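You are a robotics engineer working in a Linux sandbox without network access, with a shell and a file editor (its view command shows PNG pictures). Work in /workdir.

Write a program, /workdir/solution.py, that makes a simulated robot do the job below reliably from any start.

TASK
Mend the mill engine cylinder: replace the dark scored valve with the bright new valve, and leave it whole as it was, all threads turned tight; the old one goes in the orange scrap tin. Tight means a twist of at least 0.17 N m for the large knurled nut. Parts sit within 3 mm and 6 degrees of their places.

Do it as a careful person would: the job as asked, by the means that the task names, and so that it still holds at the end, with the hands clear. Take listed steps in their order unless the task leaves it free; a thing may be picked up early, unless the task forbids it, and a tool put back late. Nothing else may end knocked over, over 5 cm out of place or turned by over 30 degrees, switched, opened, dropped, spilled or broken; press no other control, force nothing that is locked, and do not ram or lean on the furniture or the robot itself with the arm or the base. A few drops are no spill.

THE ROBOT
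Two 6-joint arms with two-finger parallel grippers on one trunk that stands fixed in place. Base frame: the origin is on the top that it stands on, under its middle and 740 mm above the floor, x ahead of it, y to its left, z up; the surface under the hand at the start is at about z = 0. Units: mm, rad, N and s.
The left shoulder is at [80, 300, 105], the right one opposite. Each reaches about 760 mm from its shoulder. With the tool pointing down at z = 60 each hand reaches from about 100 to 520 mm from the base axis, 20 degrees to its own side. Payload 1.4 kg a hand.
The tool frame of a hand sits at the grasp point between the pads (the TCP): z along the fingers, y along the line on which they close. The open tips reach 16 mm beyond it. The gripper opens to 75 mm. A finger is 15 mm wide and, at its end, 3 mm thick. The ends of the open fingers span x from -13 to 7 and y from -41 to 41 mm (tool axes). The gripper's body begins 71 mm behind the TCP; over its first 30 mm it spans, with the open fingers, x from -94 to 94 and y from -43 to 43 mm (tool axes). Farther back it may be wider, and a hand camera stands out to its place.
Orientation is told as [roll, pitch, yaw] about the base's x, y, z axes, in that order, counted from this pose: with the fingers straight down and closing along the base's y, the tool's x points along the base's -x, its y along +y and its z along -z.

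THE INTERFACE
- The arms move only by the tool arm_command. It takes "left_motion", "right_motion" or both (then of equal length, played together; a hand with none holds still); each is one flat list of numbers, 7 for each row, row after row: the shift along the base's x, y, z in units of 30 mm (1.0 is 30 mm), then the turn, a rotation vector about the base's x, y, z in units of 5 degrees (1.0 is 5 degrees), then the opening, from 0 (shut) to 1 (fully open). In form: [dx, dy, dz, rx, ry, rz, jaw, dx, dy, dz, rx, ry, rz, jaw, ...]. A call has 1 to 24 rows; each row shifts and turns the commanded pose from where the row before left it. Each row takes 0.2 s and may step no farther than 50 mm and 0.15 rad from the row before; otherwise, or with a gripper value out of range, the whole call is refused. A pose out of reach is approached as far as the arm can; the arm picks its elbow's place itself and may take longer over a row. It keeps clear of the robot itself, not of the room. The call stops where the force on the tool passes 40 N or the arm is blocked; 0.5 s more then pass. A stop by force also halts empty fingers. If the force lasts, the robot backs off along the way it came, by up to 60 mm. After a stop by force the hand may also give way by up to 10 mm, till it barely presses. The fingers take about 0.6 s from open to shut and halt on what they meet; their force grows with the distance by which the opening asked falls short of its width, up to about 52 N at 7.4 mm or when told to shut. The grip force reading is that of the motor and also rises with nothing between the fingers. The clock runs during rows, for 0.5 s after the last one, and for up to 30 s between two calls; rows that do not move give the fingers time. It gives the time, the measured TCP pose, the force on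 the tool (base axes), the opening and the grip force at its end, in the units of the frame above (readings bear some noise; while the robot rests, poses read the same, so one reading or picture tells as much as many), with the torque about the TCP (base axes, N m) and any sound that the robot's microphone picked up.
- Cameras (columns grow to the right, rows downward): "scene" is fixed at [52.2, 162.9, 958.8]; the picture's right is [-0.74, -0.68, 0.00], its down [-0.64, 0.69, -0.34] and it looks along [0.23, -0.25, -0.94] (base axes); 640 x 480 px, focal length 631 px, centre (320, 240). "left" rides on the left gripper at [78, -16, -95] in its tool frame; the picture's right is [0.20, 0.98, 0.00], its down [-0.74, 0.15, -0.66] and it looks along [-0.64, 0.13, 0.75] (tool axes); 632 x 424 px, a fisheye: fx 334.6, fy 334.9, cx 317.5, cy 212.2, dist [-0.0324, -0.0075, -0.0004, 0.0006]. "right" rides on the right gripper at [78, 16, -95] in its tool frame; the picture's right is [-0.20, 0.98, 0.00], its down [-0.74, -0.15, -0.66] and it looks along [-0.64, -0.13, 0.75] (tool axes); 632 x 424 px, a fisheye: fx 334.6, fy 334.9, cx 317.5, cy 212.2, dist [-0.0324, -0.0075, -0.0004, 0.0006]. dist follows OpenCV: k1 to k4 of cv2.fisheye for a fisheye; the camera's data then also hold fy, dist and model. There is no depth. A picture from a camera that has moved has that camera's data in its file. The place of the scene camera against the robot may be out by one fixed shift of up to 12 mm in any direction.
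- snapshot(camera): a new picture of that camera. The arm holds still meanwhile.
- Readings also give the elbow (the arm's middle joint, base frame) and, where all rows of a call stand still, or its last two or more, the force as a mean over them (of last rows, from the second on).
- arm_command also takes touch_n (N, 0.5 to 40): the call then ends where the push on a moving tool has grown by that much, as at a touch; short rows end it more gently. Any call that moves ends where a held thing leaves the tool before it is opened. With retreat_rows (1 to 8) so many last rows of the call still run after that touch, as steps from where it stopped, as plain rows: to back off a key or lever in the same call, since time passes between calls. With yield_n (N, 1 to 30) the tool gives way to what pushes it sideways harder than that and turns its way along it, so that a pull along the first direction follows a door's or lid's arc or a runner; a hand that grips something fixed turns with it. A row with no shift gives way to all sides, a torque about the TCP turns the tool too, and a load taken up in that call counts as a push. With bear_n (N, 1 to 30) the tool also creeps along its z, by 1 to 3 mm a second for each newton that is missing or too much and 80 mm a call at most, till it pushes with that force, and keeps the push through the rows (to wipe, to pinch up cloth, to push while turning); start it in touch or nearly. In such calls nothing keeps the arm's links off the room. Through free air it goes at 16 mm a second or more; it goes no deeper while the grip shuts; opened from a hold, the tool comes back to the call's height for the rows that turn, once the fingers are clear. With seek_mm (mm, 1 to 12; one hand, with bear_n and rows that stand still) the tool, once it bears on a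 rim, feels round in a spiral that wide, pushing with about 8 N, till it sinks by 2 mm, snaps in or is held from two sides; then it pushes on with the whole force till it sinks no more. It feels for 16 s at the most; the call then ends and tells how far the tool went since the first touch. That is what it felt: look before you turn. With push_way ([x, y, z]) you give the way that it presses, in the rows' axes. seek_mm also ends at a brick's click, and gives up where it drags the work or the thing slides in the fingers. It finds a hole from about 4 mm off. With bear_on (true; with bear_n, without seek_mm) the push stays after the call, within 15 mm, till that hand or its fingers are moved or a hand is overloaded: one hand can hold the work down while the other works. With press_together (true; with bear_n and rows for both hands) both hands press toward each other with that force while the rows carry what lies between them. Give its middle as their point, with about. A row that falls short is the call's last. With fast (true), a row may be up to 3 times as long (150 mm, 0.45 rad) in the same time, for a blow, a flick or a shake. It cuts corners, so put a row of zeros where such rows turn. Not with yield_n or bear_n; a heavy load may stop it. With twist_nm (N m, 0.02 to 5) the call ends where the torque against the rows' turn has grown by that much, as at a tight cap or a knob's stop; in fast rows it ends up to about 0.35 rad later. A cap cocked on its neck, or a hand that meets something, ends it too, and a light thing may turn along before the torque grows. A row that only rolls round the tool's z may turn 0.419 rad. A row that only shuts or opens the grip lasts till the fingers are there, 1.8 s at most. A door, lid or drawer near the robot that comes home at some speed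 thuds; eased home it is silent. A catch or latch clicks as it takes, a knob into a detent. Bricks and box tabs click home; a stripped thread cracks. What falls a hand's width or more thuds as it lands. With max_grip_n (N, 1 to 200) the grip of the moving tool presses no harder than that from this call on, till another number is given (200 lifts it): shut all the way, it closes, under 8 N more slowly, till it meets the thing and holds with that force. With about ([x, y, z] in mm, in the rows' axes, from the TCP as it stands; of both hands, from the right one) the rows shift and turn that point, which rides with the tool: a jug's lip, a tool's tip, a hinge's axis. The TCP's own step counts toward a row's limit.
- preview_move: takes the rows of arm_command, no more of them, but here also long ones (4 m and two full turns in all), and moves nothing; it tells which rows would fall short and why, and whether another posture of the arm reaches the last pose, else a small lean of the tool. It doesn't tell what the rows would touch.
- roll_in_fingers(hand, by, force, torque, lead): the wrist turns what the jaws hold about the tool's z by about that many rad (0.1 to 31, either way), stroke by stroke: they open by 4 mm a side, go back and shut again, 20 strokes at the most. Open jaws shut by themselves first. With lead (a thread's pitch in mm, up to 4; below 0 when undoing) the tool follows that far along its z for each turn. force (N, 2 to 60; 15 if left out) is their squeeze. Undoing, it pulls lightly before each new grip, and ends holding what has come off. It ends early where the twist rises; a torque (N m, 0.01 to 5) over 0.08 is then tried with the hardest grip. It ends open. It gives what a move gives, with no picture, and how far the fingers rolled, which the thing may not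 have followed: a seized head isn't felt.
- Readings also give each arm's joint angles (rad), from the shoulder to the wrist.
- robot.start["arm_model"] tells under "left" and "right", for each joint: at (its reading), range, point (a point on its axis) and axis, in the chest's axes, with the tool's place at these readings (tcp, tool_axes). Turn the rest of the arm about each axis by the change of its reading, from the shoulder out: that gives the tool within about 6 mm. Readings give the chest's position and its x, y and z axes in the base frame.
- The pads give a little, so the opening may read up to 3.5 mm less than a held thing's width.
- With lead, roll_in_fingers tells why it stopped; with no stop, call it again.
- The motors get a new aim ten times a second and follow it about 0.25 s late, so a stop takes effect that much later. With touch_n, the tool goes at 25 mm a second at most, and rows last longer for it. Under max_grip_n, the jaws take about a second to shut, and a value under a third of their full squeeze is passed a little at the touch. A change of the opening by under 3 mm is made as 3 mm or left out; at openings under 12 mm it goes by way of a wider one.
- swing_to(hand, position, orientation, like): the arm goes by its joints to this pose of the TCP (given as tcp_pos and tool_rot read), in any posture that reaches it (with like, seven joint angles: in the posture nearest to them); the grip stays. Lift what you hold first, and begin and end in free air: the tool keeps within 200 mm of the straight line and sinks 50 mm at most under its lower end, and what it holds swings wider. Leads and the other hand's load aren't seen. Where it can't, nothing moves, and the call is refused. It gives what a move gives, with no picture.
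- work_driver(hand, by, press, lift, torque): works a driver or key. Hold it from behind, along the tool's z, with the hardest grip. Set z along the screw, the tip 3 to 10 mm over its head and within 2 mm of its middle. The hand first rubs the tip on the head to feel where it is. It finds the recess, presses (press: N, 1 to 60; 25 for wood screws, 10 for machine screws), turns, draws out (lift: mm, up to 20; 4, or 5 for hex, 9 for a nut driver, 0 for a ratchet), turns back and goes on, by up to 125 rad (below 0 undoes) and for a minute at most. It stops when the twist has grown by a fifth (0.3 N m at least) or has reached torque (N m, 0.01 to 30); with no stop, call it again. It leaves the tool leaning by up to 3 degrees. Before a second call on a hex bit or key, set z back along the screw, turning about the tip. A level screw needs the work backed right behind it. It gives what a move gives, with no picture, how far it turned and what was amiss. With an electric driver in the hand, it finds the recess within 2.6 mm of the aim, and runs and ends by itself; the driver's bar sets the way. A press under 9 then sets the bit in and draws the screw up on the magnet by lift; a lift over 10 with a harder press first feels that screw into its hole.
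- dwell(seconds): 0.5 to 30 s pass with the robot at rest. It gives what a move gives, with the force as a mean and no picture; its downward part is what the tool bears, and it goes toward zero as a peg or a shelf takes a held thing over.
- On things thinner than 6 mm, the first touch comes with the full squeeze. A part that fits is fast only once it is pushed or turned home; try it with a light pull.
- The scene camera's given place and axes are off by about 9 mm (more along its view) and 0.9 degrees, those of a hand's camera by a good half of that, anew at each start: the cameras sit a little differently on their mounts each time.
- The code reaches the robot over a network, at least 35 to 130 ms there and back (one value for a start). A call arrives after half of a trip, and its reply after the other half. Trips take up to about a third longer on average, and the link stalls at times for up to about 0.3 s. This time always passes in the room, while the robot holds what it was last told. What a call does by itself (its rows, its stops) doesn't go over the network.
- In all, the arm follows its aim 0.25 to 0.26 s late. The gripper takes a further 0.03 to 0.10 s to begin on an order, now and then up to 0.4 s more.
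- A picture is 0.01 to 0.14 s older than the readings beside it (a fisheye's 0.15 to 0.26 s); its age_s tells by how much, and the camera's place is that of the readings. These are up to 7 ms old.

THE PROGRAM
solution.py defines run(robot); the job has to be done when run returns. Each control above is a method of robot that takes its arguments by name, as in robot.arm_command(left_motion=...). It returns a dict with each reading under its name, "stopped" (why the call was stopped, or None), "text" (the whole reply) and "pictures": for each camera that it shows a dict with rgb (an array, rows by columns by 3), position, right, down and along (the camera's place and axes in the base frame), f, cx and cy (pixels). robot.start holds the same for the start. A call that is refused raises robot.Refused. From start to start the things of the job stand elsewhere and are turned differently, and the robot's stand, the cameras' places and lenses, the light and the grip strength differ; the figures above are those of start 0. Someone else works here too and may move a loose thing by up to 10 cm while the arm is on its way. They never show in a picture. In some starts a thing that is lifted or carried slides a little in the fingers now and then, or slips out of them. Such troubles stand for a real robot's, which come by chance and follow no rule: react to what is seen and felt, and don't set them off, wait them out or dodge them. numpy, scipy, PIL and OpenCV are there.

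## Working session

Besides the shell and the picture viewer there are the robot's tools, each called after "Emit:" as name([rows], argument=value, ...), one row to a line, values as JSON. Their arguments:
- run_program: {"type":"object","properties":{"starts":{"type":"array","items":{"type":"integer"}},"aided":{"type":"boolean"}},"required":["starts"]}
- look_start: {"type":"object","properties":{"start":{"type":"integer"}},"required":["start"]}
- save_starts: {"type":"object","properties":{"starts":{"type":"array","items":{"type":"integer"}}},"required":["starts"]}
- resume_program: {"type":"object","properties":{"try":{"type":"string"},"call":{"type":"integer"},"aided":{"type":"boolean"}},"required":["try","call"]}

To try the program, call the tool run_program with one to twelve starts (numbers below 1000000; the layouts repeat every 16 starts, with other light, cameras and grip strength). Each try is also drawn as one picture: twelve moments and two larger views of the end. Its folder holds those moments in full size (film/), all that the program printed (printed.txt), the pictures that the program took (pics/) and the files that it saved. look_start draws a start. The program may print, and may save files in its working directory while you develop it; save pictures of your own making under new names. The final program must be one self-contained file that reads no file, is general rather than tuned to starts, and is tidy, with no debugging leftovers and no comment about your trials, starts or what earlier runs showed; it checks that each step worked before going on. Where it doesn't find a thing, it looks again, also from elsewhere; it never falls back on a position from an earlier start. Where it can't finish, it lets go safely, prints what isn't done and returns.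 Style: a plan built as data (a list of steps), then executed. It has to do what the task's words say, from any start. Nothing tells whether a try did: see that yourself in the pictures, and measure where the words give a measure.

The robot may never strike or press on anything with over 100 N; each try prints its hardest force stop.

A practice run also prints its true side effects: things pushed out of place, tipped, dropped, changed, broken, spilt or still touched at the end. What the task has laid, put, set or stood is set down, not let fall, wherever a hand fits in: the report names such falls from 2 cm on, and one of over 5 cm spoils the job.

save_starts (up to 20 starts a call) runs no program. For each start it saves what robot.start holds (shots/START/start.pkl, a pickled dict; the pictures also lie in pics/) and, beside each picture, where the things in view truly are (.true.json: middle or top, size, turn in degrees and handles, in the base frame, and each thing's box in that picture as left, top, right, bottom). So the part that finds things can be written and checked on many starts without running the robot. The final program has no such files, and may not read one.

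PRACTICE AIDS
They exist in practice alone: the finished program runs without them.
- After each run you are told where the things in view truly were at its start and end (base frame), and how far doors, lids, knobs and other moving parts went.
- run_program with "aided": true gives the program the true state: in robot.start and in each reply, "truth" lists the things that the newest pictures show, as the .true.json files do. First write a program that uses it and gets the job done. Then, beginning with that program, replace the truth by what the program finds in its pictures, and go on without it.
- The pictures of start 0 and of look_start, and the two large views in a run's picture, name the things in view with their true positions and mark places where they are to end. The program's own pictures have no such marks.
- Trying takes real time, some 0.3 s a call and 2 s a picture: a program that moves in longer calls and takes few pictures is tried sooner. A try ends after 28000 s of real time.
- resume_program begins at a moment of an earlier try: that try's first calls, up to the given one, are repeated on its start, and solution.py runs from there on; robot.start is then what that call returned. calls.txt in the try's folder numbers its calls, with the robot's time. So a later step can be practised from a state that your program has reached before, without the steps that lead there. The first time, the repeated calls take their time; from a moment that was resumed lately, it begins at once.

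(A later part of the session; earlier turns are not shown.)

```bash
cd /workdir/runs; grep -v "      look\|      tw" 012_start18/log.txt | cut -c1-210 | sed -n 1,140p
```

```text
=== 0 find_cylinder None #0 t=0 real 0
    calibrate_mount #8 t=7 0.91 [ 1.8  2.7 -1.   0.2 -0.5 -0.4]
--- 0 True #16 t=23 cyl [285.5  70.9] -91.2 off [ 7  0  3 17 -2 29  0  0  0  0  0  0] TRUE new[135,-56,21]/34/0 chest[0,0,92]/0/0 plate[0,0,107]/0/0 nut[-29,0,118]/0/0 nut[29,0,118]/0/0 cyl[0,0,68]/0/0 tin[200,
=== 1 survey None #16 t=23 real 33
--- 1 True #20 t=27 cyl [285.6  70.6] -91.3 off [ 7  1  2 18 -2 29  0  0  0  0  0  0] TRUE new[135,-56,21]/34/0 chest[0,0,92]/0/0 plate[0,0,107]/0/0 nut[-29,0,118]/0/0 nut[29,0,118]/0/0 cyl[0,0,68]/0/0 tin[200,
=== 2 take_off rear nut #20 t=27 real 41
    line_up #28 t=37 miss [-0.2 -0.2 -0.4 -0.2 -0.  -0.1]
    close_on #29 t=38 l p[-28.6   0.1 130.4] z[-0.   0.2] yaw-57 F[0. 1. 2.] Tz-0.02 gap23.5/60 TRUE nut[-29,0,118]/0/0 nut[29,0,118]/0/0
    stroke #30 t=41 True l p[-29.5  -1.5 130.3] z[ 0.1 -0.3] yaw160 F[-1. -1.  0.] Tz-0.06 gap23.5/60 TRUE nut[-29,0,119]/-143/0 nut[29,0,118]/0/0
    line_up #38 t=48 miss [-0.6  0.5  0.3  0.   0.2  0.4]
    close_on #39 t=49 l p[-28.2  -1.2 130.4] z[ 0.1 -0.1] yaw-58 F[-1.  1. -0.] Tz-0.05 gap23.5/60 TRUE nut[-29,0,119]/-143/0 nut[29,0,118]/0/0
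    stroke #40 t=52 True l p[-32.1  -0.2 130.6] z[-0.4 -0.2] yaw160 F[ 1. -1.  2.] Tz-0.02 gap23.5/60 TRUE nut[-29,0,120]/76/0 nut[29,0,118]/0/0
    line_up #43 t=55 miss [-0.1 -0.8 -0.4 -0.   0.4 -0.5]
    close_on #44 t=56 l p[-29.7   0.4 131.7] z[ 0.3 -0. ] yaw-57 F[ 2. -0.  1.] Tz0.04 gap23.8/60 TRUE nut[-29,0,120]/76/0 nut[29,0,118]/0/0
    stroke #45 t=59 True l p[-31.8   0.2 131.3] z[-0.6  0.2] yaw161 F[ 2. -2.  2.] Tz-0.04 gap23.8/60 TRUE nut[-29,0,120]/-67/0 nut[29,0,118]/0/0
    line_up #50 t=64 miss [-0.1  0.3  0.2  0.   0.2  0. ]
    close_on #51 t=65 l p[-28.9  -0.4 131.7] z[0.1 0.1] yaw-57 F[-1.  0.  1.] Tz0.04 gap23.5/60 TRUE nut[-29,0,120]/-67/0 nut[29,0,118]/0/0
    stroke #52 t=68 True l p[-33.4   1.4 131.9] z[-0.6  0.1] yaw161 F[ 0. -2.  2.] Tz-0.04 gap23.5/60 TRUE nut[-29,0,121]/149/0 nut[29,0,118]/0/0
    line_up #55 t=72 miss [ 0.1  0.9 -0.4 -0.2  0.6  0.2]
    close_on #56 t=73 l p[-29.   -1.3 132.1] z[0.6 0.3] yaw-58 F[ 2. -1.  2.] Tz0.03 gap23.5/60 TRUE nut[-29,0,121]/149/0 nut[29,0,118]/0/0
    stroke #57 t=75 True l p[-33.8   1.1 132. ] z[-0.8  0.2] yaw160 F[ 1. -1.  0.] Tz-0.03 gap23.5/59 TRUE nut[-29,0,121]/7/0 nut[29,0,118]/0/0
    line_up #62 t=81 miss [ 0.6 -0.3  0.   0.   0.1  0. ]
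    close_on #63 t=82 l p[-29.7   0.2 133. ] z[0.1 0.1] yaw-57 F[ 0. -1.  0.] Tz0.00 gap23.5/60 TRUE nut[-29,0,121]/7/0 nut[29,0,118]/0/0
    stroke #64 t=84 True l p[-32.1   0.3 132.9] z[-0.7 -0. ] yaw161 F[ 0. -0.  2.] Tz-0.03 gap23.5/60 TRUE nut[-29,0,122]/-135/0 nut[29,0,118]/0/0
    line_up #67 t=88 miss [-1.  -0.2  0.1  0.2  0.3 -0.1]
    close_on #68 t=89 l p[-28.6  -0.9 132.9] z[0.4 0.2] yaw-57 F[1. 0. 0.] Tz0.01 gap23.5/60 TRUE nut[-29,0,122]/-135/0 nut[29,0,118]/0/0
    stroke #69 t=92 True l p[-32.6   0.2 132.8] z[-0.9 -0.3] yaw161 F[ 1. -1.  1.] Tz-0.07 gap23.5/60 TRUE nut[-29,0,123]/83/0 nut[29,0,118]/0/0
    line_up #76 t=99 miss [ 0.9 -0.6  0.3  0.   0.   0. ]
    close_on #77 t=100 l p[-30.2   0.2 133.8] z[-0.2 -0.2] yaw-57 F[-2.  2.  0.] Tz-0.04 gap23.5/60 TRUE nut[-29,0,123]/83/0 nut[29,0,118]/0/0
    stroke #78 t=103 True l p[-32.7   0.5 134. ] z[-0.9  0.1] yaw161 F[ 1. -1.  1.] Tz-0.03 gap23.5/60 TRUE nut[-29,0,123]/-58/0 nut[29,0,118]/0/0
    line_up #89 t=112 miss [ 0.2  0.1 -0.5 -0.   0.1  0.1]
    close_on #90 t=114 l p[-29.4  -0.2 135.4] z[ 0. -0.] yaw-57 F[0. 0. 0.] Tz0.03 gap23.8/60 TRUE nut[-29,0,123]/-58/0 nut[29,0,118]/0/0
    stroke #91 t=116 True l p[-32.6   0.5 135.9] z[-0.4 -0.3] yaw161 F[ 2. -2.  2.] Tz-0.06 gap23.8/60 TRUE nut[-29,0,124]/160/0 nut[29,0,118]/0/0
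    rises_when_pulled #93 t=118 False l p[-32.9   0.4 135.9] z[-0.4 -0.3] yaw161 F[ 1. -1.  1.] Tz0.00 gap23.8/60 TRUE nut[-29,0,124]/160/0 nut[29,0,118]/0/0
    line_up #101 t=125 miss [-0.6 -0.1 -0.4 -0.2  0.   0.3]
    close_on #102 t=126 l p[-29.7  -0.1 135.8] z[-0.2  0.1] yaw-58 F[-0.  0.  0.] Tz0.01 gap23.5/60 TRUE nut[-29,0,124]/160/0 nut[29,0,118]/0/0
    stroke #103 t=129 True l p[-30.4  -0.5 136.9] z[-0.6 -0. ] yaw160 F[2. 1. 0.] Tz0.00 gap23.5/60 TRUE nut[-29,0,126]/17/0 nut[29,0,118]/0/0
    rises_when_pulled #104 t=130 True l p[-30.6  -0.2 140.9] z[-0.5 -0. ] yaw161 F[ 0.  0. -1.] Tz-0.02 gap23.5/60 TRUE nut[-28,0,129]/17/1 nut[29,0,118]/0/0
    touch_down #113 t=144 -1.4 l p[-119.     1.3   29.2] z[0.3 0.8] yaw76 F[ 2. -1.  6.] Tz0.04 gap23.5/60 [-119.1    1.7   17.1]/75.8/0.6 TRUE nut[-119,2,19]/-68/0 nut[29,0,118]/0/0
    let_go #114 t=145 l p[-118.7    1.8   29.3] z[0.2 1. ] yaw76 F[ 0. -1.  0.] Tz0.00 gap37.4/0
  put_down #115 t=147 l p[-118.6    1.5   76. ] z[0.4 1.2] yaw76 F[0. 1. 0.] Tz0.01 gap37.4/0 TRUE new[135,-56,21]/34/0 chest[0,0,92]/0/0 plate[0,0,107]/0/0 nut[-119,2,19]/-68/0 nut[29,0,118]/0/0 cyl[0,0,68]/0/
    watch #116 t=147 rear nut [-119.4    1.5   18.5]/75.8/0.3 TRUE nut[-119,2,19]/-68/0 nut[29,0,118]/0/0
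--- 2 True #116 t=147 cyl [288.2  69.7] -91.0 off [  0  15 -14  25  -3  29   0   0   0   0   0   0] TRUE new[135,-56,21]/34/0 chest[0,0,92]/0/0 plate[0,0,107]/0/0 nut[-119,2,19]/-68/0 nut[29,0,118]/0/0 cyl[0,0,
=== 3 take_off front nut #116 t=147 real 208
    line_up #122 t=156 miss [-0.3 -0.8  0.3 -0.1  0.2  0. ]
    close_on #123 t=158 l p[ 28.8   0.3 129.7] z[ 0. -0.] yaw-65 F[-1. -0.  0.] Tz0.03 gap23.5/61 TRUE nut[-119,2,19]/-68/0 nut[29,0,118]/0/0
    stroke #124 t=160 True l p[ 28.   -0.4 130.2] z[-0.4 -0.3] yaw153 F[ 0. -1.  1.] Tz-0.02 gap23.5/60 TRUE nut[-119,2,19]/-68/0 nut[29,0,119]/-143/0
    line_up #131 t=167 miss [-0.3 -0.8 -0.6 -0.1  0.1 -0. ]
    close_on #132 t=168 l p[ 28.    0.4 131.1] z[-0.2 -0. ] yaw-65 F[ 0. -1.  3.] Tz0.01 gap23.3/60 TRUE nut[-119,2,19]/-68/0 nut[29,0,119]/-143/0
    stroke #133 t=171 True l p[ 27.4   0.  131.2] z[-0.6  0.1] yaw152 F[ 1. -0.  0.] Tz-0.03 gap23.5/60 TRUE nut[-119,2,19]/-68/0 nut[29,0,120]/75/0
    line_up #139 t=177 miss [ 0.1 -0.1  0.5  0.   0.1  0.1]
    close_on #140 t=178 l p[ 28.7   0.4 131. ] z[ 0. -0.] yaw-65 F[-1. -1. -0.] Tz-0.01 gap23.5/60 TRUE nut[-119,2,19]/-68/0 nut[29,0,120]/75/0
    stroke #141 t=180 True l p[ 27.3   0.3 130.9] z[-0.7  0.1] yaw152 F[ 2. -2.  3.] Tz-0.06 gap23.5/60 TRUE nut[-119,2,19]/-68/0 nut[29,0,120]/-67/0
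    line_up #148 t=188 miss [ 0.9 -1.   0.4  0.3 -0.2 -0.1]
    close_on #149 t=188 l p[ 28.1   0.1 131.6] z[-0.3 -0.2] yaw-65 F[-1.  1.  0.] Tz0.02 gap23.8/60 TRUE nut[-119,2,19]/-68/0 nut[29,0,120]/-67/0
    stroke #150 t=191 True l p[ 26.7   0.7 131.6] z[-0.9  0.1] yaw152 F[ 0. -0.  0.] Tz-0.03 gap23.8/60 TRUE nut[-119,2,19]/-68/0 nut[29,0,121]/150/0
    line_up #155 t=197 miss [-0.1  0.   0.4 -0.2  0.1  0.1]
    close_on #156 t=198 l p[ 28.4  -0.6 132.2] z[-0. -0.] yaw-65 F[-0.  2.  0.] Tz0.00 gap23.5/60 TRUE nut[-119,2,19]/-68/0 nut[29,0,121]/150/0
    stroke #157 t=200 True l p[ 26.6   0.3 132.5] z[-0.6 -0.2] yaw152 F[ 2. -2.  2.] Tz-0.04 gap23.5/60 TRUE nut[-119,2,19]/-68/0 nut[29,0,121]/7/0
    line_up #164 t=207 miss [ 0.3 -0.2 -0.2 -0.   0.  -0.2]
    close_on #165 t=208 l p[ 28.    0.  133.3] z[-0.1 -0.1] yaw-65 F[-0. -1.  0.] Tz-0.01 gap23.5/60 TRUE nut[-119,2,19]/-68/0 nut[29,0,121]/7/0
    stroke #166 t=211 True l p[ 27.3  -0.4 133.2] z[-0.9 -0.2] yaw153 F[-1. -0.  2.] Tz-0.04 gap23.5/60 TRUE nut[-119,2,19]/-68/0 nut[29,0,122]/-135/0
    line_up #170 t=216 miss [ 0.1  0.3 -0.  -0.1  0.2 -0.1]
    close_on #171 t=216 l p[ 28.6  -0.9 133.7] z[-0.1 -0.2] yaw-65 F[-0.  0.  1.] Tz-0.03 gap23.5/60 TRUE nut[-119,2,19]/-68/0 nut[29,0,122]/-135/0
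    stroke #172 t=219 True l p[ 27.3   0.6 133.8] z[-1.  0.] yaw152 F[ 1. -0.  2.] Tz-0.05 gap23.5/60 TRUE nut[-119,2,19]/-68/0 nut[29,0,123]/82/0
    line_up #177 t=224 miss [-0.5  0.3  0.2 -0.  -0.1  0.1]
    close_on #178 t=226 l p[ 29.1  -0.2 134.1] z[-0.1 -0.1] yaw-65 F[0. 1. 0.] Tz0.03 gap23.5/60 TRUE nut[-119,2,19]/-68/0 nut[29,0,123]/82/0
    stroke #179 t=229 True l p[ 27.4   0.3 134.3] z[-0.9 -0.1] yaw152 F[ 1. -1.  1.] Tz-0.07 gap23.5/60 TRUE nut[-119,2,19]/-68/0 nut[29,0,123]/-60/0
    line_up #186 t=236 miss [ 0.2  0.7  0.7  0.1 -0.1  0.2]
    close_on #187 t=237 l p[ 28.9  -0.5 134.3] z[ 0. -0.] yaw-65 F[-1.  2. -0.] Tz-0.01 gap23.5/60 TRUE nut[-119,2,19]/-68/0 nut[29,0,123]/-60/0
    stroke #188 t=239 True l p[ 27.    0.3 134.3] z[-0.6 -0.1] yaw153 F[-0. -1.  0.] Tz-0.05 gap23.5/60 TRUE nut[-119,2,19]/-68/0 nut[29,0,124]/158/0
    rises_when_pulled #190 t=241 False l p[ 27.3   0.1 134.4] z[-0.7 -0.1] yaw153 F[ 3. -0. -0.] Tz-0.07 gap23.5/60 TRUE nut[-119,2,19]/-68/0 nut[29,0,124]/158/0
    line_up #194 t=245 miss [-0.1  0.3 -0.   0.   0.1  0.2]
    close_on #195 t=247 l p[ 29.3  -0.2 135.4] z[0.2 0.2] yaw-65 F[ 1. -1.  1.] Tz0.02 gap23.8/60 TRUE nut[-119,2,19]/-68/0 nut[29,0,124]/158/0
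    stroke #196 t=250 True l p[ 27.    1.5 135.7] z[-0.6  0.1] yaw153 F[ 1. -1.  1.] Tz-0.02 gap23.8/60 TRUE nut[-119,2,19]/-68/0 nut[29,0,125]/16/0
    rises_when_pulled #197 t=250 True l p[ 27.5   1.2 142.1] z[-0.6  0.3] yaw153 F[-0.  0. -0.] Tz-0.03 gap23.8/60 TRUE nut[-119,2,19]/-68/0 nut[30,1,131]/16/1
    touch_down #205 t=265 0.4 l p[-118.9   62.4   30.2] z[0.8 0.9] yaw46 F[ 2. -1.  6.] Tz-0.03 gap23.8/60 [-119.4   62.2   18.9]/46.0/0.5 TRUE nut[-119,2,19]/-68/0 nut[-119,63,19]/-90/0
    let_go #206 t=266 l p[-120.2   62.8   30.5] z[0.7 0.9] yaw46 F[-0.  1. -0.] Tz0.03 gap37.7/0
  put_down #207 t=267 l p[-119.7   63.3   74.6] z[0.8 1.1] yaw46 F[ 1.  0. -1.] Tz0.02 gap37.7/0 TRUE new[135,-56,21]/34/0 chest[0,0,92]/0/0 plate[0,0,107]/0/0 nut[-119,2,19]/-68/0 nut[-119,63,19]/-90/0 cyl[0,0
    watch #208 t=267 front nut [-121.2   62.4   19.3]/46.0/0.1 TRUE nut[-119,2,19]/-68/0 nut[-119,63,19]/-90/0
--- 3 True #208 t=267 cyl [287.6  70.6] -90.9 off [  0  11 -11  26  -3  31   0   0   0   0   0   0] TRUE new[135,-56,21]/34/0 chest[0,0,92]/0/0 plate[0,0,107]/0/0 nut[-119,2,19]/-68/0 nut[-119,63,19]/-90/0 cyl[
=== 4 take_off plate #208 t=267 real 405
    line_up #213 t=274 miss [ 0.2  0.1 -0.3 -0.1 -0.1 -0. ]
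    line_up #215 t=275 miss [-0.4 -0.6 -0.3 -0.1  0.   0. ]
    close_on #216 t=276 l p[  0.6   0.1 119.5] z[0.3 0. ] yaw-0 F[ 0. -0. -0.] Tz0.05 gap49.7/60 TRUE plate[0,0,107]/0/0
  grasp #225 t=284 plate l p[  1.6   0.7 155. ] z[0.6 0. ] yaw-0 F[-1.  1. -3.] Tz-0.01 gap49.7/60 TRUE plate[1,1,143]/0/0
    touch_down #230 t=293 -0.6 l p[-209.5    3.5   28.5] z[-0.   0.4] yaw46 F[-0. -0.  3.] Tz0.01 gap49.7/60 [-210.1    2.9   16.6]/45.6/0.1 TRUE plate[-209,3,17]/46/0
    let_go #231 t=294 l p[-211.5    4.6   30.2] z[-0.2  0.6] yaw46 F[0. 0. 0.] Tz0.04 gap63.6/0
  put_down #232 t=295 l p[-211.1    6.3   79. ] z[-0.2  0.9] yaw46 F[-0. -1. -2.] Tz0.02 gap63.6/0 TRUE new[135,-56,21]/34/0 chest[0,0,92]/0/0 plate[-209,3,17]/46/0 nut[-119,2,19]/-68/0 nut[-119,63,19]/-90/0 ol
    watch #233 t=295 plate [-212.     2.9   17.7]/45.9/0.2 TRUE plate[-209,3,17]/46/0
--- 4 True #233 t=295 cyl [289.9  70.4] -90.5 off [ -4  18 -19  26  -3  33   0   0   0   0   0   0] TRUE new[135,-56,21]/34/0 chest[0,0,92]/0/0 plate[-209,3,17]/46/0 nut[-119,2,19]/-68/0 nut[-119,63,19]/-90/0 o
=== 5 take_off chest #233 t=295 real 444
    line_up #240 t=303 miss [-0.1 -0.5  0.3 -0.2  0.1 -0.1]
    line_up #246 t=308 miss [ 0.7  0.2  1.9  0.4 -0.   0.1]
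    close_on #247 t=309 l p[ 0.4  0.3 99.9] z[-0.1 -0.5] yaw-0 F[-1.  1. -0.] Tz0.01 gap49.9/60 TRUE chest[0,0,92]/0/0
  grasp #257 t=319 chest l p[  2.4   1.2 155.4] z[ 0.4 -0.4] yaw-0 F[-2.  2. -6.] Tz0.00 gap49.9/60 TRUE chest[2,1,147]/0/1
    touch_down #262 t=327 -0.5 l p[-188.4  125.4   29.8] z[0.4 0.5] yaw46 F[ 3. -0. -0.] Tz-0.02 gap49.9/60 [-188.5  125.6   21.6]/46.1/1.3 TRUE chest[-187,129,23]/46/1
    let_go #263 t=328 l p[-189.6  127.3   31.7] z[0.4 0.8] yaw46 F[-0.  1. -1.] Tz-0.05 gap63.8/0
  put_down #264 t=330 l p[-189.7  129.8   80.7] z[0.5 1. ] yaw46 F[ 0. -0. -0.] Tz0.00 gap63.8/0 TRUE new[135,-56,21]/34/0 chest[-187,129,22]/46/0 plate[-209,3,17]/46/0 nut[-119,2,19]/-68/0 nut[-119,63,19]/-90/
    watch #265 t=330 chest [-190.3  128.7   22.3]/46.2/0.6 TRUE chest[-187,129,22]/46/0
--- 5 True #265 t=330 cyl [289.3  70.3] -90.6 off [ -2  17 -18  26  -3  34   0   0   0   0   0   0] TRUE new[135,-56,21]/34/0 chest[-187,129,22]/46/0 plate[-209,3,17]/46/0 nut[-119,2,19]/-68/0 nut[-119,63,19]/-
=== 6 scrap old valve #265 t=330 real 495
    work_out_pose #270 t=339 2 [203.   78.4  19.6]/-0.2/1.3 0.93
  inspect #270 t=339 tin [197.5  80.   23. ] left [203.   78.4  23. ]/-0.2/0.0 TRUE tin[200,75,23]/0/0
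    line_up #282 t=352 miss [ 0.5  1.   0.3  0.3 -0.1 -0. ]
    line_up #288 t=357 miss [-0.2  0.6  0.1  0.1 -0.1  0. ]
    close_on #289 t=358 l p[  0.7   0.4 102.8] z[0.  0.2] yaw-0 F[ 1. -0. -1.] Tz0.00 gap21.4/60 TRUE old[0,0,91]/0/0
  grasp #293 t=361 old valve l p[  1.5   0.3 123. ] z[0.2 0.3] yaw0 F[-1.  0. -2.] Tz0.01 gap21.4/60 TRUE old[1,0,111]/0/0
    watch #295 t=365 tin [204.3  79.   19.5]/-0.1/0.6 TRUE tin[200,75,23]/0/0
    touch_down #297 t=368 3.4 l p[199.1  74.6  43.8] z[13.7 10. ] yaw36 F[-1. -1. -1.] Tz0.01 gap21.4/60 [202.6  77.4  31.4]/35.9/19.0 TRUE old[204,75,29]/36/17
    let_go #298 t=369 l p[200.1  74.2  43.4] z[13.5 10. ] yaw36 F[ 1.  0. -0.] Tz0.02 gap35.5/0
  put_down #299 t=371 l p[199.5  74.3  83.9] z[19.6 14.3] yaw36 F[ 1. -1.  0.] Tz-0.02 gap35.5/0 TRUE new[135,-56,21]/34/0 chest[-187,129,22]/46/0 plate[-209,3,17]/46/0 nut[-119,63,19]/-90/0 old[205,76,25]/36/0
    watch #300 t=371 old valve [204.2  75.6  26.7]/37.1/4.8 TRUE old[205,76,25]/36/0
--- 6 True #300 t=371 cyl [289.1  70.2] -90.6 off [ -1  16 -17  26  -3  34   0   0   0   0   0   0] TRUE new[135,-56,21]/34/0 chest[-187,129,22]/46/0 plate[-209,3,17]/46/0 nut[-119,63,19]/-90/0 old[205,76,25]/3
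=== 7 put_back new valve #300 t=371 real 542
    work_out_pose #305 t=380 2 [135.9 -56.4  21. ]/34.5/0.7 0.54
  inspect #305 t=380 new valve [135.  -55.   20.5] left [135.9 -56.4  20.5]/34.5/0.0 TRUE new[135,-56,21]/34/0
    watch #308 t=385 new valve [135.4 -55.7  20.4]/36.3/1.2 TRUE new[135,-56,21]/34/0
    watch #310 t=387 new valve [134.4 -56.7  21.3]/35.9/1.1 TRUE new[135,-56,21]/34/0
    line_up #311 t=388 miss [-0.7 -0.3 -0.5  0.   0.2  0.1]
    watch #313 t=389 new valve [134.2 -56.3  21.1]/35.7/1.2 TRUE new[135,-56,21]/34/0
    watch #315 t=390 new valve [134.3 -56.2  20.6]/35.6/0.9 TRUE new[135,-56,21]/34/0
    line_up #315 t=390 miss [-0.  -0.1 -0.1 -0.2 -0.1 -0.1]
    close_on #316 t=391 l p[134.1 -56.2  32.8] z[-0.1  0.1] yaw36 F[-0.  0.  0.] Tz0.01 gap21.4/60 TRUE new[135,-56,21]/35/0
  grasp #318 t=393 new valve l p[134.1 -56.8  72.6] z[-0.6 -0.2] yaw36 F[ 0.  2. -1.] Tz-0.01 gap21.4/60 TRUE new[134,-56,60]/35/1
    line_up #332 t=407 miss [-0.4 -0.2 -0.2  0.1  0.1 -0.3]
    touch_down #335 t=411 -0.4 l p[ -1.7  -0.2 104.3] z[ 2.  -0.2] yaw0 F[ 1. -1.  3.] Tz0.00 gap21.4/60 [ 0.4  0.  90.1]/0.2/0.5 TRUE new[-1,0,91]/0/2
    touch_down #337 t=413 -1.2 l p[ -1.8  -0.4 103.7] z[ 1.9 -0.1] yaw0 F[-1.  1.  4.] Tz0.02 gap21.4/60 [ 0.6 -0.  89.3]/0.3/0.8 TRUE new[-1,0,91]/0/2
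    let_go #338 t=414 l p[ -1.7  -0.6 104.1] z[ 1.9 -0.1] yaw0 F[-0. -0. -1.] Tz-0.02 gap38.4/0
  insert #338 t=414 new valve TRUE new[-1,0,91]/0/0
    watch #340 t=416 new valve [-0.7  0.3 90.9]/1.5/2.0 TRUE new[-1,0,91]/0/0
--- 7 True #340 t=416 cyl [289.1  69.9] -90.7 off [  0  17 -18  26  -2  34   0   0   0   0   0   0] TRUE new[-1,0,91]/0/0 chest[-187,129,22]/46/0 plate[-209,3,17]/46/0 nut[-119,2,19]/-68/0 nut[-119,63,19]/-90/0
=== 8 put_back chest #340 t=416 real 593
    watch #343 t=420 RAISED the chest is not where it should be
  grasp #343 t=420 RAISED the chest is not where it should be
  insert #343 t=420 RAISED the chest is not where it should be
PRINT #343 t=420 put_back: the chest is not where it should be
    work_out_pose #351 t=433 1 [-226.4  107.1   20.6]/47.0/0.2 0.91
  inspect #351 t=433 chest [-190.3  128.7   22. ] left [-226.4  107.1   22. ]/47.0/0.0 TRUE chest[-224,111,22]/47/0
    watch #354 t=436 chest [-227.1  110.6   21.8]/47.1/0.5 TRUE chest[-224,111,22]/47/0
```

View /workdir/runs/012_start18/film.png

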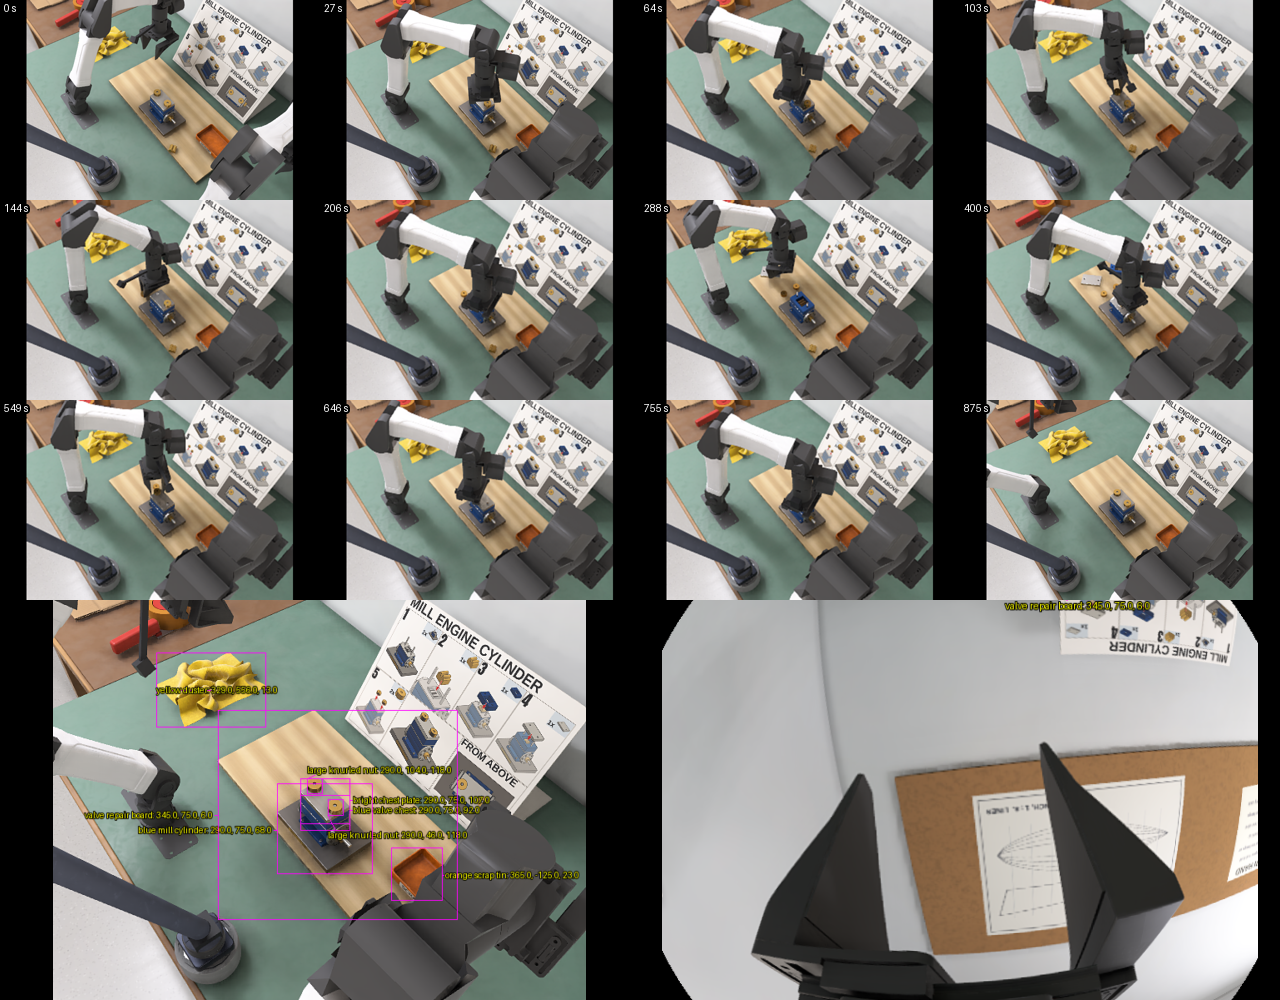

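```bash
cd /workdir/runs; grep -v "      look\|line_up" 012_start18/log.txt | sed -n '/=== 8/,$p' | sed 's/TRUE new.*chest.*plate\(.*\)/TRUE..plate\1/' | awk '/      tw/{printf "%s ",$2; next} {print}' | grep -v "^    close_on.*gap2" | cut -c1-200 | sed -n 9,200p
```

```text
    watch #356 t=437 chest [-227.5  110.4   22. ]/47.1/0.4 TRUE chest[-224,111,22]/47/0
    watch #359 t=440 chest [-226.9  110.9   21.5]/47.0/0.4 TRUE chest[-224,111,22]/47/0
    close_on #362 t=443 l p[-226.3  110.4   31.2] z[-0. -0.] yaw47 F[ 1. -1.  1.] Tz-0.09 gap49.9/60 TRUE chest[-224,111,22]/47/0
  grasp #364 t=445 chest l p[-228.2  110.8   66. ] z[-0.1 -1.3] yaw47 F[-0. -0. -4.] Tz-0.03 gap49.9/60 TRUE chest[-223,112,57]/47/1
    touch_down #386 t=465 -3.9 l p[ -0.   -0.2 131.9] z[-0.9 -0.5] yaw0 F[ 0. -1. -3.] Tz0.01 gap49.9/60 [  0.9  -0.1 123.2]/0.0/0.2 TRUE chest[0,0,124]/0/0
    touch_down #392 t=472 -0.6 l p[  0.    0.4 100.2] z[-0.7 -0.2] yaw0 F[ 1. -1.  0.] Tz0.03 gap49.9/60 [ 1.   0.6 91.4]/-0.0/0.3 TRUE chest[0,0,92]/0/0
    let_go #393 t=473 l p[ -0.6   0.  101.2] z[-0.9 -0.4] yaw0 F[ 0. -1. -0.] Tz0.00 gap66.7/0
  insert #393 t=473 chest TRUE chest[0,0,92]/0/0
    watch #395 t=475 chest [ 0.6  0.1 91.6]/-0.2/0.6 TRUE chest[0,0,92]/0/0
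--- 8 True #395 t=475 cyl [289.   69.6] -90.7 off [  1  18 -19  25  -3  34   0   0   0   0   0   0] TRUE..plate[-209,3,17]/46/0 nut[-119,2,19]/-68/0 nut[-119,63,19]/-90/0 old[205,76,25]/36/0 cyl[0,0,6
=== 9 put_back plate #395 t=475 real 656
    watch #398 t=480 plate [-211.4    3.    17.1]/46.0/0.4 TRUE plate[-209,3,17]/46/0
    watch #400 t=482 plate [-208.4    3.2   16.4]/46.0/0.4 TRUE plate[-209,3,17]/46/0
    watch #404 t=484 plate [-208.4    3.3   16.1]/45.9/0.5 TRUE plate[-209,3,17]/46/0
    watch #406 t=486 plate [-211.2    3.2   16.6]/46.0/0.5 TRUE plate[-209,3,17]/46/0
    close_on #408 t=488 l p[-211.5    3.1   29.1] z[-0.1 -0.1] yaw46 F[0. 0. 1.] Tz0.00 gap49.7/59 TRUE plate[-209,3,17]/46/0
  grasp #410 t=490 plate l p[-209.3    4.    70.9] z[0.2 0. ] yaw46 F[ 0.  0. -4.] Tz-0.03 gap49.7/60 TRUE plate[-209,4,59]/46/0
    touch_down #426 t=506 -3.6 l p[  0.9   0.1 130.5] z[-0.2 -0.2] yaw0 F[ 1. -0. -2.] Tz-0.01 gap49.7/60 [  0.8   0.1 118.4]/0.2/0.2 TRUE plate[0,0,118]/0/0
    touch_down #430 t=510 -0.3 l p[  0.4   0.3 118.7] z[0. 0.] yaw0 F[ 1. -2.  2.] Tz0.01 gap49.7/60 [  0.4   0.3 106.7]/-0.0/0.4 TRUE plate[0,0,107]/0/0
    let_go #431 t=511 l p[ -0.6  -1.8 119.3] z[-0.3 -0.1] yaw0 F[-0.  1. -0.] Tz-0.03 gap66.7/0
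  insert #431 t=511 plate TRUE plate[0,0,107]/0/0
    watch #433 t=513 plate [  0.2   0.6 106.7]/0.0/0.2 TRUE plate[0,0,107]/0/0
--- 9 True #433 t=513 cyl [288.8  69.9] -90.6 off [  1  16 -17  24  -3  35   0   0   0   0   0   0] TRUE..plate[0,0,107]/0/0 nut[-119,2,19]/-68/0 nut[-119,63,19]/-90/0 old[205,76,25]/36/0 cyl[0,0,68]/
=== 10 screw_on rear nut #433 t=513 real 696
    watch #436 t=519 rear nut [-119.2    1.6   18.5]/75.8/0.4 TRUE nut[-119,2,19]/-68/0 nut[-119,63,19]/-90/0
    watch #438 t=520 rear nut [-119.4    1.5   18.7]/75.8/0.3 TRUE nut[-119,2,19]/-68/0 nut[-119,63,19]/-90/0
    watch #442 t=524 rear nut [-119.7    1.3   18.4]/75.8/0.2 TRUE nut[-119,2,19]/-68/0 nut[-119,63,19]/-90/0
  grasp #449 t=530 rear nut l p[-120.3    1.2   74.8] z[-0.2  0. ] yaw76 F[ 0.  0. -2.] Tz0.00 gap23.5/60 TRUE nut[-120,2,63]/-68/0 nut[-119,63,19]/-90/0
    touch_down #464 t=546 0.3 l p[-28.3  -1.2 136.8] z[0.4 0.1] yaw154 F[ 2. -0.  5.] Tz0.00 gap23.5/60 [-29.3  -0.8 124.8]/154.1/0.1 TRUE nut[-29,0,124]/11/0 nut[-119,63,19]/-90/0
    touch_down #466 t=548 0.5 l p[-28.9  -0.6 137. ] z[0.3 0.3] yaw155 F[-0.  1.  4.] Tz0.05 gap23.5/61 [-29.8  -0.3 125. ]/154.4/0.2 TRUE nut[-29,0,124]/11/0 nut[-119,63,19]/-90/0
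    let_go #467 t=549 l p[-29.3  -1.4 136.2] z[0.3 0.1] yaw155 F[ 0.  2. -1.] Tz0.03 gap40.6/0
  insert #467 t=549 rear nut TRUE nut[-29,0,124]/11/0 nut[-119,63,19]/-90/0
    stroke #473 t=556 True l p[-28.    1.1 132.5] z[0.7 0.7] yaw-57 F[ 1. -1.  2.] Tz0.02 gap24.0/24 TRUE nut[-29,0,124]/154/0 nut[-119,63,19]/-90/0
    stroke #483 t=567 True l p[-26.9  -0.8 131.1] z[0.7 0. ] yaw-57 F[ 0. -1.  1.] Tz0.06 gap24.0/22 TRUE nut[-29,0,123]/-65/0 nut[-119,63,19]/-90/0
    stroke #495 t=580 True l p[-25.9  -1.5 132.2] z[1.2 0.2] yaw-58 F[ 1. -1.  3.] Tz0.05 gap24.0/22 TRUE nut[-29,0,123]/78/0 nut[-119,63,19]/-90/0
    stroke #504 t=592 True l p[-26.5  -0.9 132. ] z[ 1.2 -0.2] yaw-57 F[ 1. -2.  2.] Tz0.04 gap23.8/22 TRUE nut[-29,0,122]/-138/0 nut[-119,63,19]/-90/0
    stroke #513 t=604 True l p[-26.2  -0.6 130.9] z[ 0.9 -0.4] yaw-57 F[ 2. -1.  0.] Tz0.06 gap23.8/22 TRUE nut[-29,0,121]/4/0 nut[-119,63,19]/-90/0
    stroke #521 t=615 True l p[-27.    0.1 132. ] z[0.6 0.3] yaw-57 F[ 1. -0.  0.] Tz0.04 gap23.8/22 TRUE nut[-29,0,121]/147/0 nut[-119,63,19]/-90/0
    stroke #528 t=624 True l p[-25.4  -1.2 131.2] z[ 1.1 -0.1] yaw-58 F[-1.  1. -1.] Tz0.06 gap23.8/22 TRUE nut[-29,0,120]/-70/0 nut[-119,63,19]/-90/0
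    stroke #534 t=634 True l p[-25.7  -0.9 131.1] z[ 0.8 -0.2] yaw-57 F[ 0. -2.  3.] Tz0.04 gap24.0/22 TRUE nut[-29,0,120]/71/0 nut[-119,63,19]/-90/0
    stroke #543 t=646 True l p[-26.8  -0.6 131.4] z[ 0.5 -0.2] yaw-57 F[ 1. -1.  2.] Tz0.02 gap24.0/22 TRUE nut[-29,0,119]/-146/0 nut[-119,63,19]/-90/0
   !#552 stopped in row 10 (left hand): the torque grew by the amount asked; the commanded pose is now the measured one ['stopped in row 10 (left hand): the torque grew by the amount asked; the comman
    stroke #552 t=658 False l p[-26.3  -1.  132.3] z[ 0.9 -0.3] yaw-56 F[-0.  0.  0.] Tz-0.03 gap23.8/21 TRUE nut[-29,0,118]/3/0 nut[-119,63,19]/-90/0
0.14 0.13 0.12 0.15 0.19 0.16 0.20 0.20 0.29 0.38 0.25 0.28 0.23 0.16 0.20 0.26 0.23 0.30 0.31 0.32 0.39 0.41 0.35     pull_tight #580 t=682 True l p[-28.7  -0.3 130.5] z[ 0.4 -0.6] yaw55 F[-1.  2. -1
    watch #582 t=683 rear nut [-28.9  -0.5 118.7]/-0.0/0.0 TRUE nut[-29,0,118]/-20/0 nut[-119,63,19]/-90/0
--- 10 True #582 t=683 cyl [289.4  70.6] -90.5 off [ -1  15 -16  23  -3  34   0   0   0   0   0   0] TRUE..plate[0,0,107]/0/0 nut[-29,0,118]/-20/0 nut[-119,63,19]/-90/0 old[205,76,25]/36/0 cyl[0,0,68]
=== 11 screw_on front nut #582 t=683 real 907
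    watch #585 t=687 front nut [-119.7   63.    18.2]/46.0/0.3 TRUE nut[-29,0,118]/-20/0 nut[-119,63,19]/-90/0
    watch #587 t=689 front nut [-119.4   62.3   19. ]/46.0/0.2 TRUE nut[-119,63,19]/-90/0
    watch #592 t=693 front nut [-119.9   62.6   18.3]/46.0/0.2 TRUE nut[-119,63,19]/-90/0
  grasp #599 t=699 front nut l p[-118.3   63.9   70.1] z[ 0.1 -0.7] yaw76 F[ 0. -0. -1.] Tz-0.01 gap23.5/60 TRUE nut[-29,0,118]/-20/0 nut[-118,64,60]/-90/0
    touch_down #616 t=717 0.2 l p[ 29.5  -0.8 135.5] z[ 0.6 -0.4] yaw147 F[ 1. -1.  3.] Tz0.00 gap23.5/60 [ 28.8  -0.5 124.7]/117.1/0.0 TRUE nut[29,0,124]/-19/0
    touch_down #618 t=719 0.2 l p[ 30.   -1.2 135.4] z[ 0.7 -0.2] yaw147 F[ 2. -2.  5.] Tz0.00 gap23.5/60 [ 29.4  -1.  124.7]/117.0/0.2 TRUE nut[29,0,124]/-19/0
    let_go #619 t=720 l p[ 30.7  -1.6 135.6] z[ 0.7 -0.2] yaw147 F[ 1. -0. -0.] Tz-0.05 gap40.3/0
  insert #619 t=720 front nut TRUE nut[29,0,124]/-19/0
    stroke #627 t=729 True l p[ 31.2  -1.5 131.7] z[0.4 0. ] yaw-64 F[0. 1. 1.] Tz0.05 gap24.0/20 TRUE nut[-29,0,118]/-20/0 nut[29,0,124]/125/0
    stroke #636 t=740 True l p[ 31.5  -0.2 132. ] z[-0.1  0.2] yaw-64 F[ 1. -1.  2.] Tz0.07 gap23.8/22 TRUE nut[-29,0,118]/-20/0 nut[29,0,123]/-92/0
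    stroke #647 t=754 True l p[ 31.4  -1.1 133.2] z[0.3 0.3] yaw-65 F[ 1. -1.  2.] Tz0.07 gap23.8/23 TRUE nut[-29,0,118]/-20/0 nut[29,0,123]/53/0
    stroke #656 t=765 True l p[ 30.4  -0.  131.6] z[-0.   0.3] yaw-65 F[ 1. -0.  2.] Tz0.05 gap23.8/23 TRUE nut[-29,0,118]/-20/0 nut[29,0,122]/-165/0
    stroke #665 t=777 True l p[ 30.5   0.4 132.4] z[-0.2  0.4] yaw-64 F[ 0. -0.  1.] Tz0.06 gap24.0/22 TRUE nut[-29,0,118]/-20/0 nut[29,0,121]/-22/0
    stroke #673 t=787 True l p[ 31.9  -1.6 132.3] z[-0.1  0.1] yaw-64 F[ 0. -1.  1.] Tz0.05 gap24.0/22 TRUE nut[-29,0,118]/-20/0 nut[29,0,121]/122/0
    stroke #682 t=798 True l p[ 31.2  -1.3 132.3] z[-0.   0.1] yaw-64 F[ 2. -1.  2.] Tz0.02 gap23.8/23 TRUE nut[-29,0,118]/-20/0 nut[29,0,120]/-95/0
    stroke #695 t=812 True l p[ 32.7  -2.1 132.7] z[ 0.3 -0.2] yaw-65 F[ 1. -1.  0.] Tz0.02 gap23.8/23 TRUE nut[-29,0,118]/-20/0 nut[29,0,120]/48/0
    stroke #707 t=825 True l p[ 31.9  -1.2 132.2] z[ 0.2 -0.1] yaw-65 F[ 1. -0.  0.] Tz0.04 gap23.8/22 TRUE nut[-29,0,118]/-20/0 nut[29,0,119]/-169/0
    stroke #712 t=833 True l p[ 31.   -0.3 132.1] z[0.4 0.3] yaw-64 F[ 1. -0. -0.] Tz0.07 gap24.0/22 TRUE nut[-29,0,118]/-20/0 nut[29,0,118]/-26/0
   !#721 stopped in row 3 (left hand): the torque grew by the amount asked; the commanded pose is now the measured one ['stopped in row 3 (left hand): the torque grew by the amount asked; the commande
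    stroke #721 t=843 False l p[ 28.6   0.5 131.6] z[-0.5 -0. ] yaw134 F[ 1. -0.  2.] Tz-0.11 gap23.8/20 TRUE nut[-29,0,118]/-20/0 nut[29,0,118]/-34/0
0.14 0.15 0.14 0.17 0.20 0.18 0.25 0.29 0.25 0.38 0.32 0.34 0.38 0.34 0.37 0.41 0.46 0.33 0.32 0.28 0.30 0.30 0.27 0.29 0.43 0.56 0.48     pull_tight #754 t=870 True l p[ 29.1   0.9 131.4] z[0.2 0.2] 
    watch #756 t=871 front nut [ 29.   -0.6 118.9]/0.0/0.5 TRUE nut[-29,0,118]/-20/0 nut[29,0,118]/-59/0
--- 11 True #756 t=871 cyl [291.9  72.9] -89.9 off [-11  16 -17  23  -2  35   0   0   0   0   0   0] TRUE..plate[0,0,107]/0/0 nut[-29,0,118]/-20/0 nut[29,0,118]/-59/0 cyl[0,0,68]/0/0 tin[200,75,23]/0/
=== 12 stand_clear None #756 t=871 real 1133
--- 12 True #757 t=875 cyl [291.9  72.9] -89.9 off [-11  16 -17  23  -2  35   0   0   0   0   0   0] TRUE..plate[0,0,107]/0/0 nut[-29,0,118]/-20/0 nut[29,0,118]/-59/0 cyl[0,0,68]/0/0 tin[200,75,23]/0/
PRINT #757 t=875 The cylinder is mended.
```

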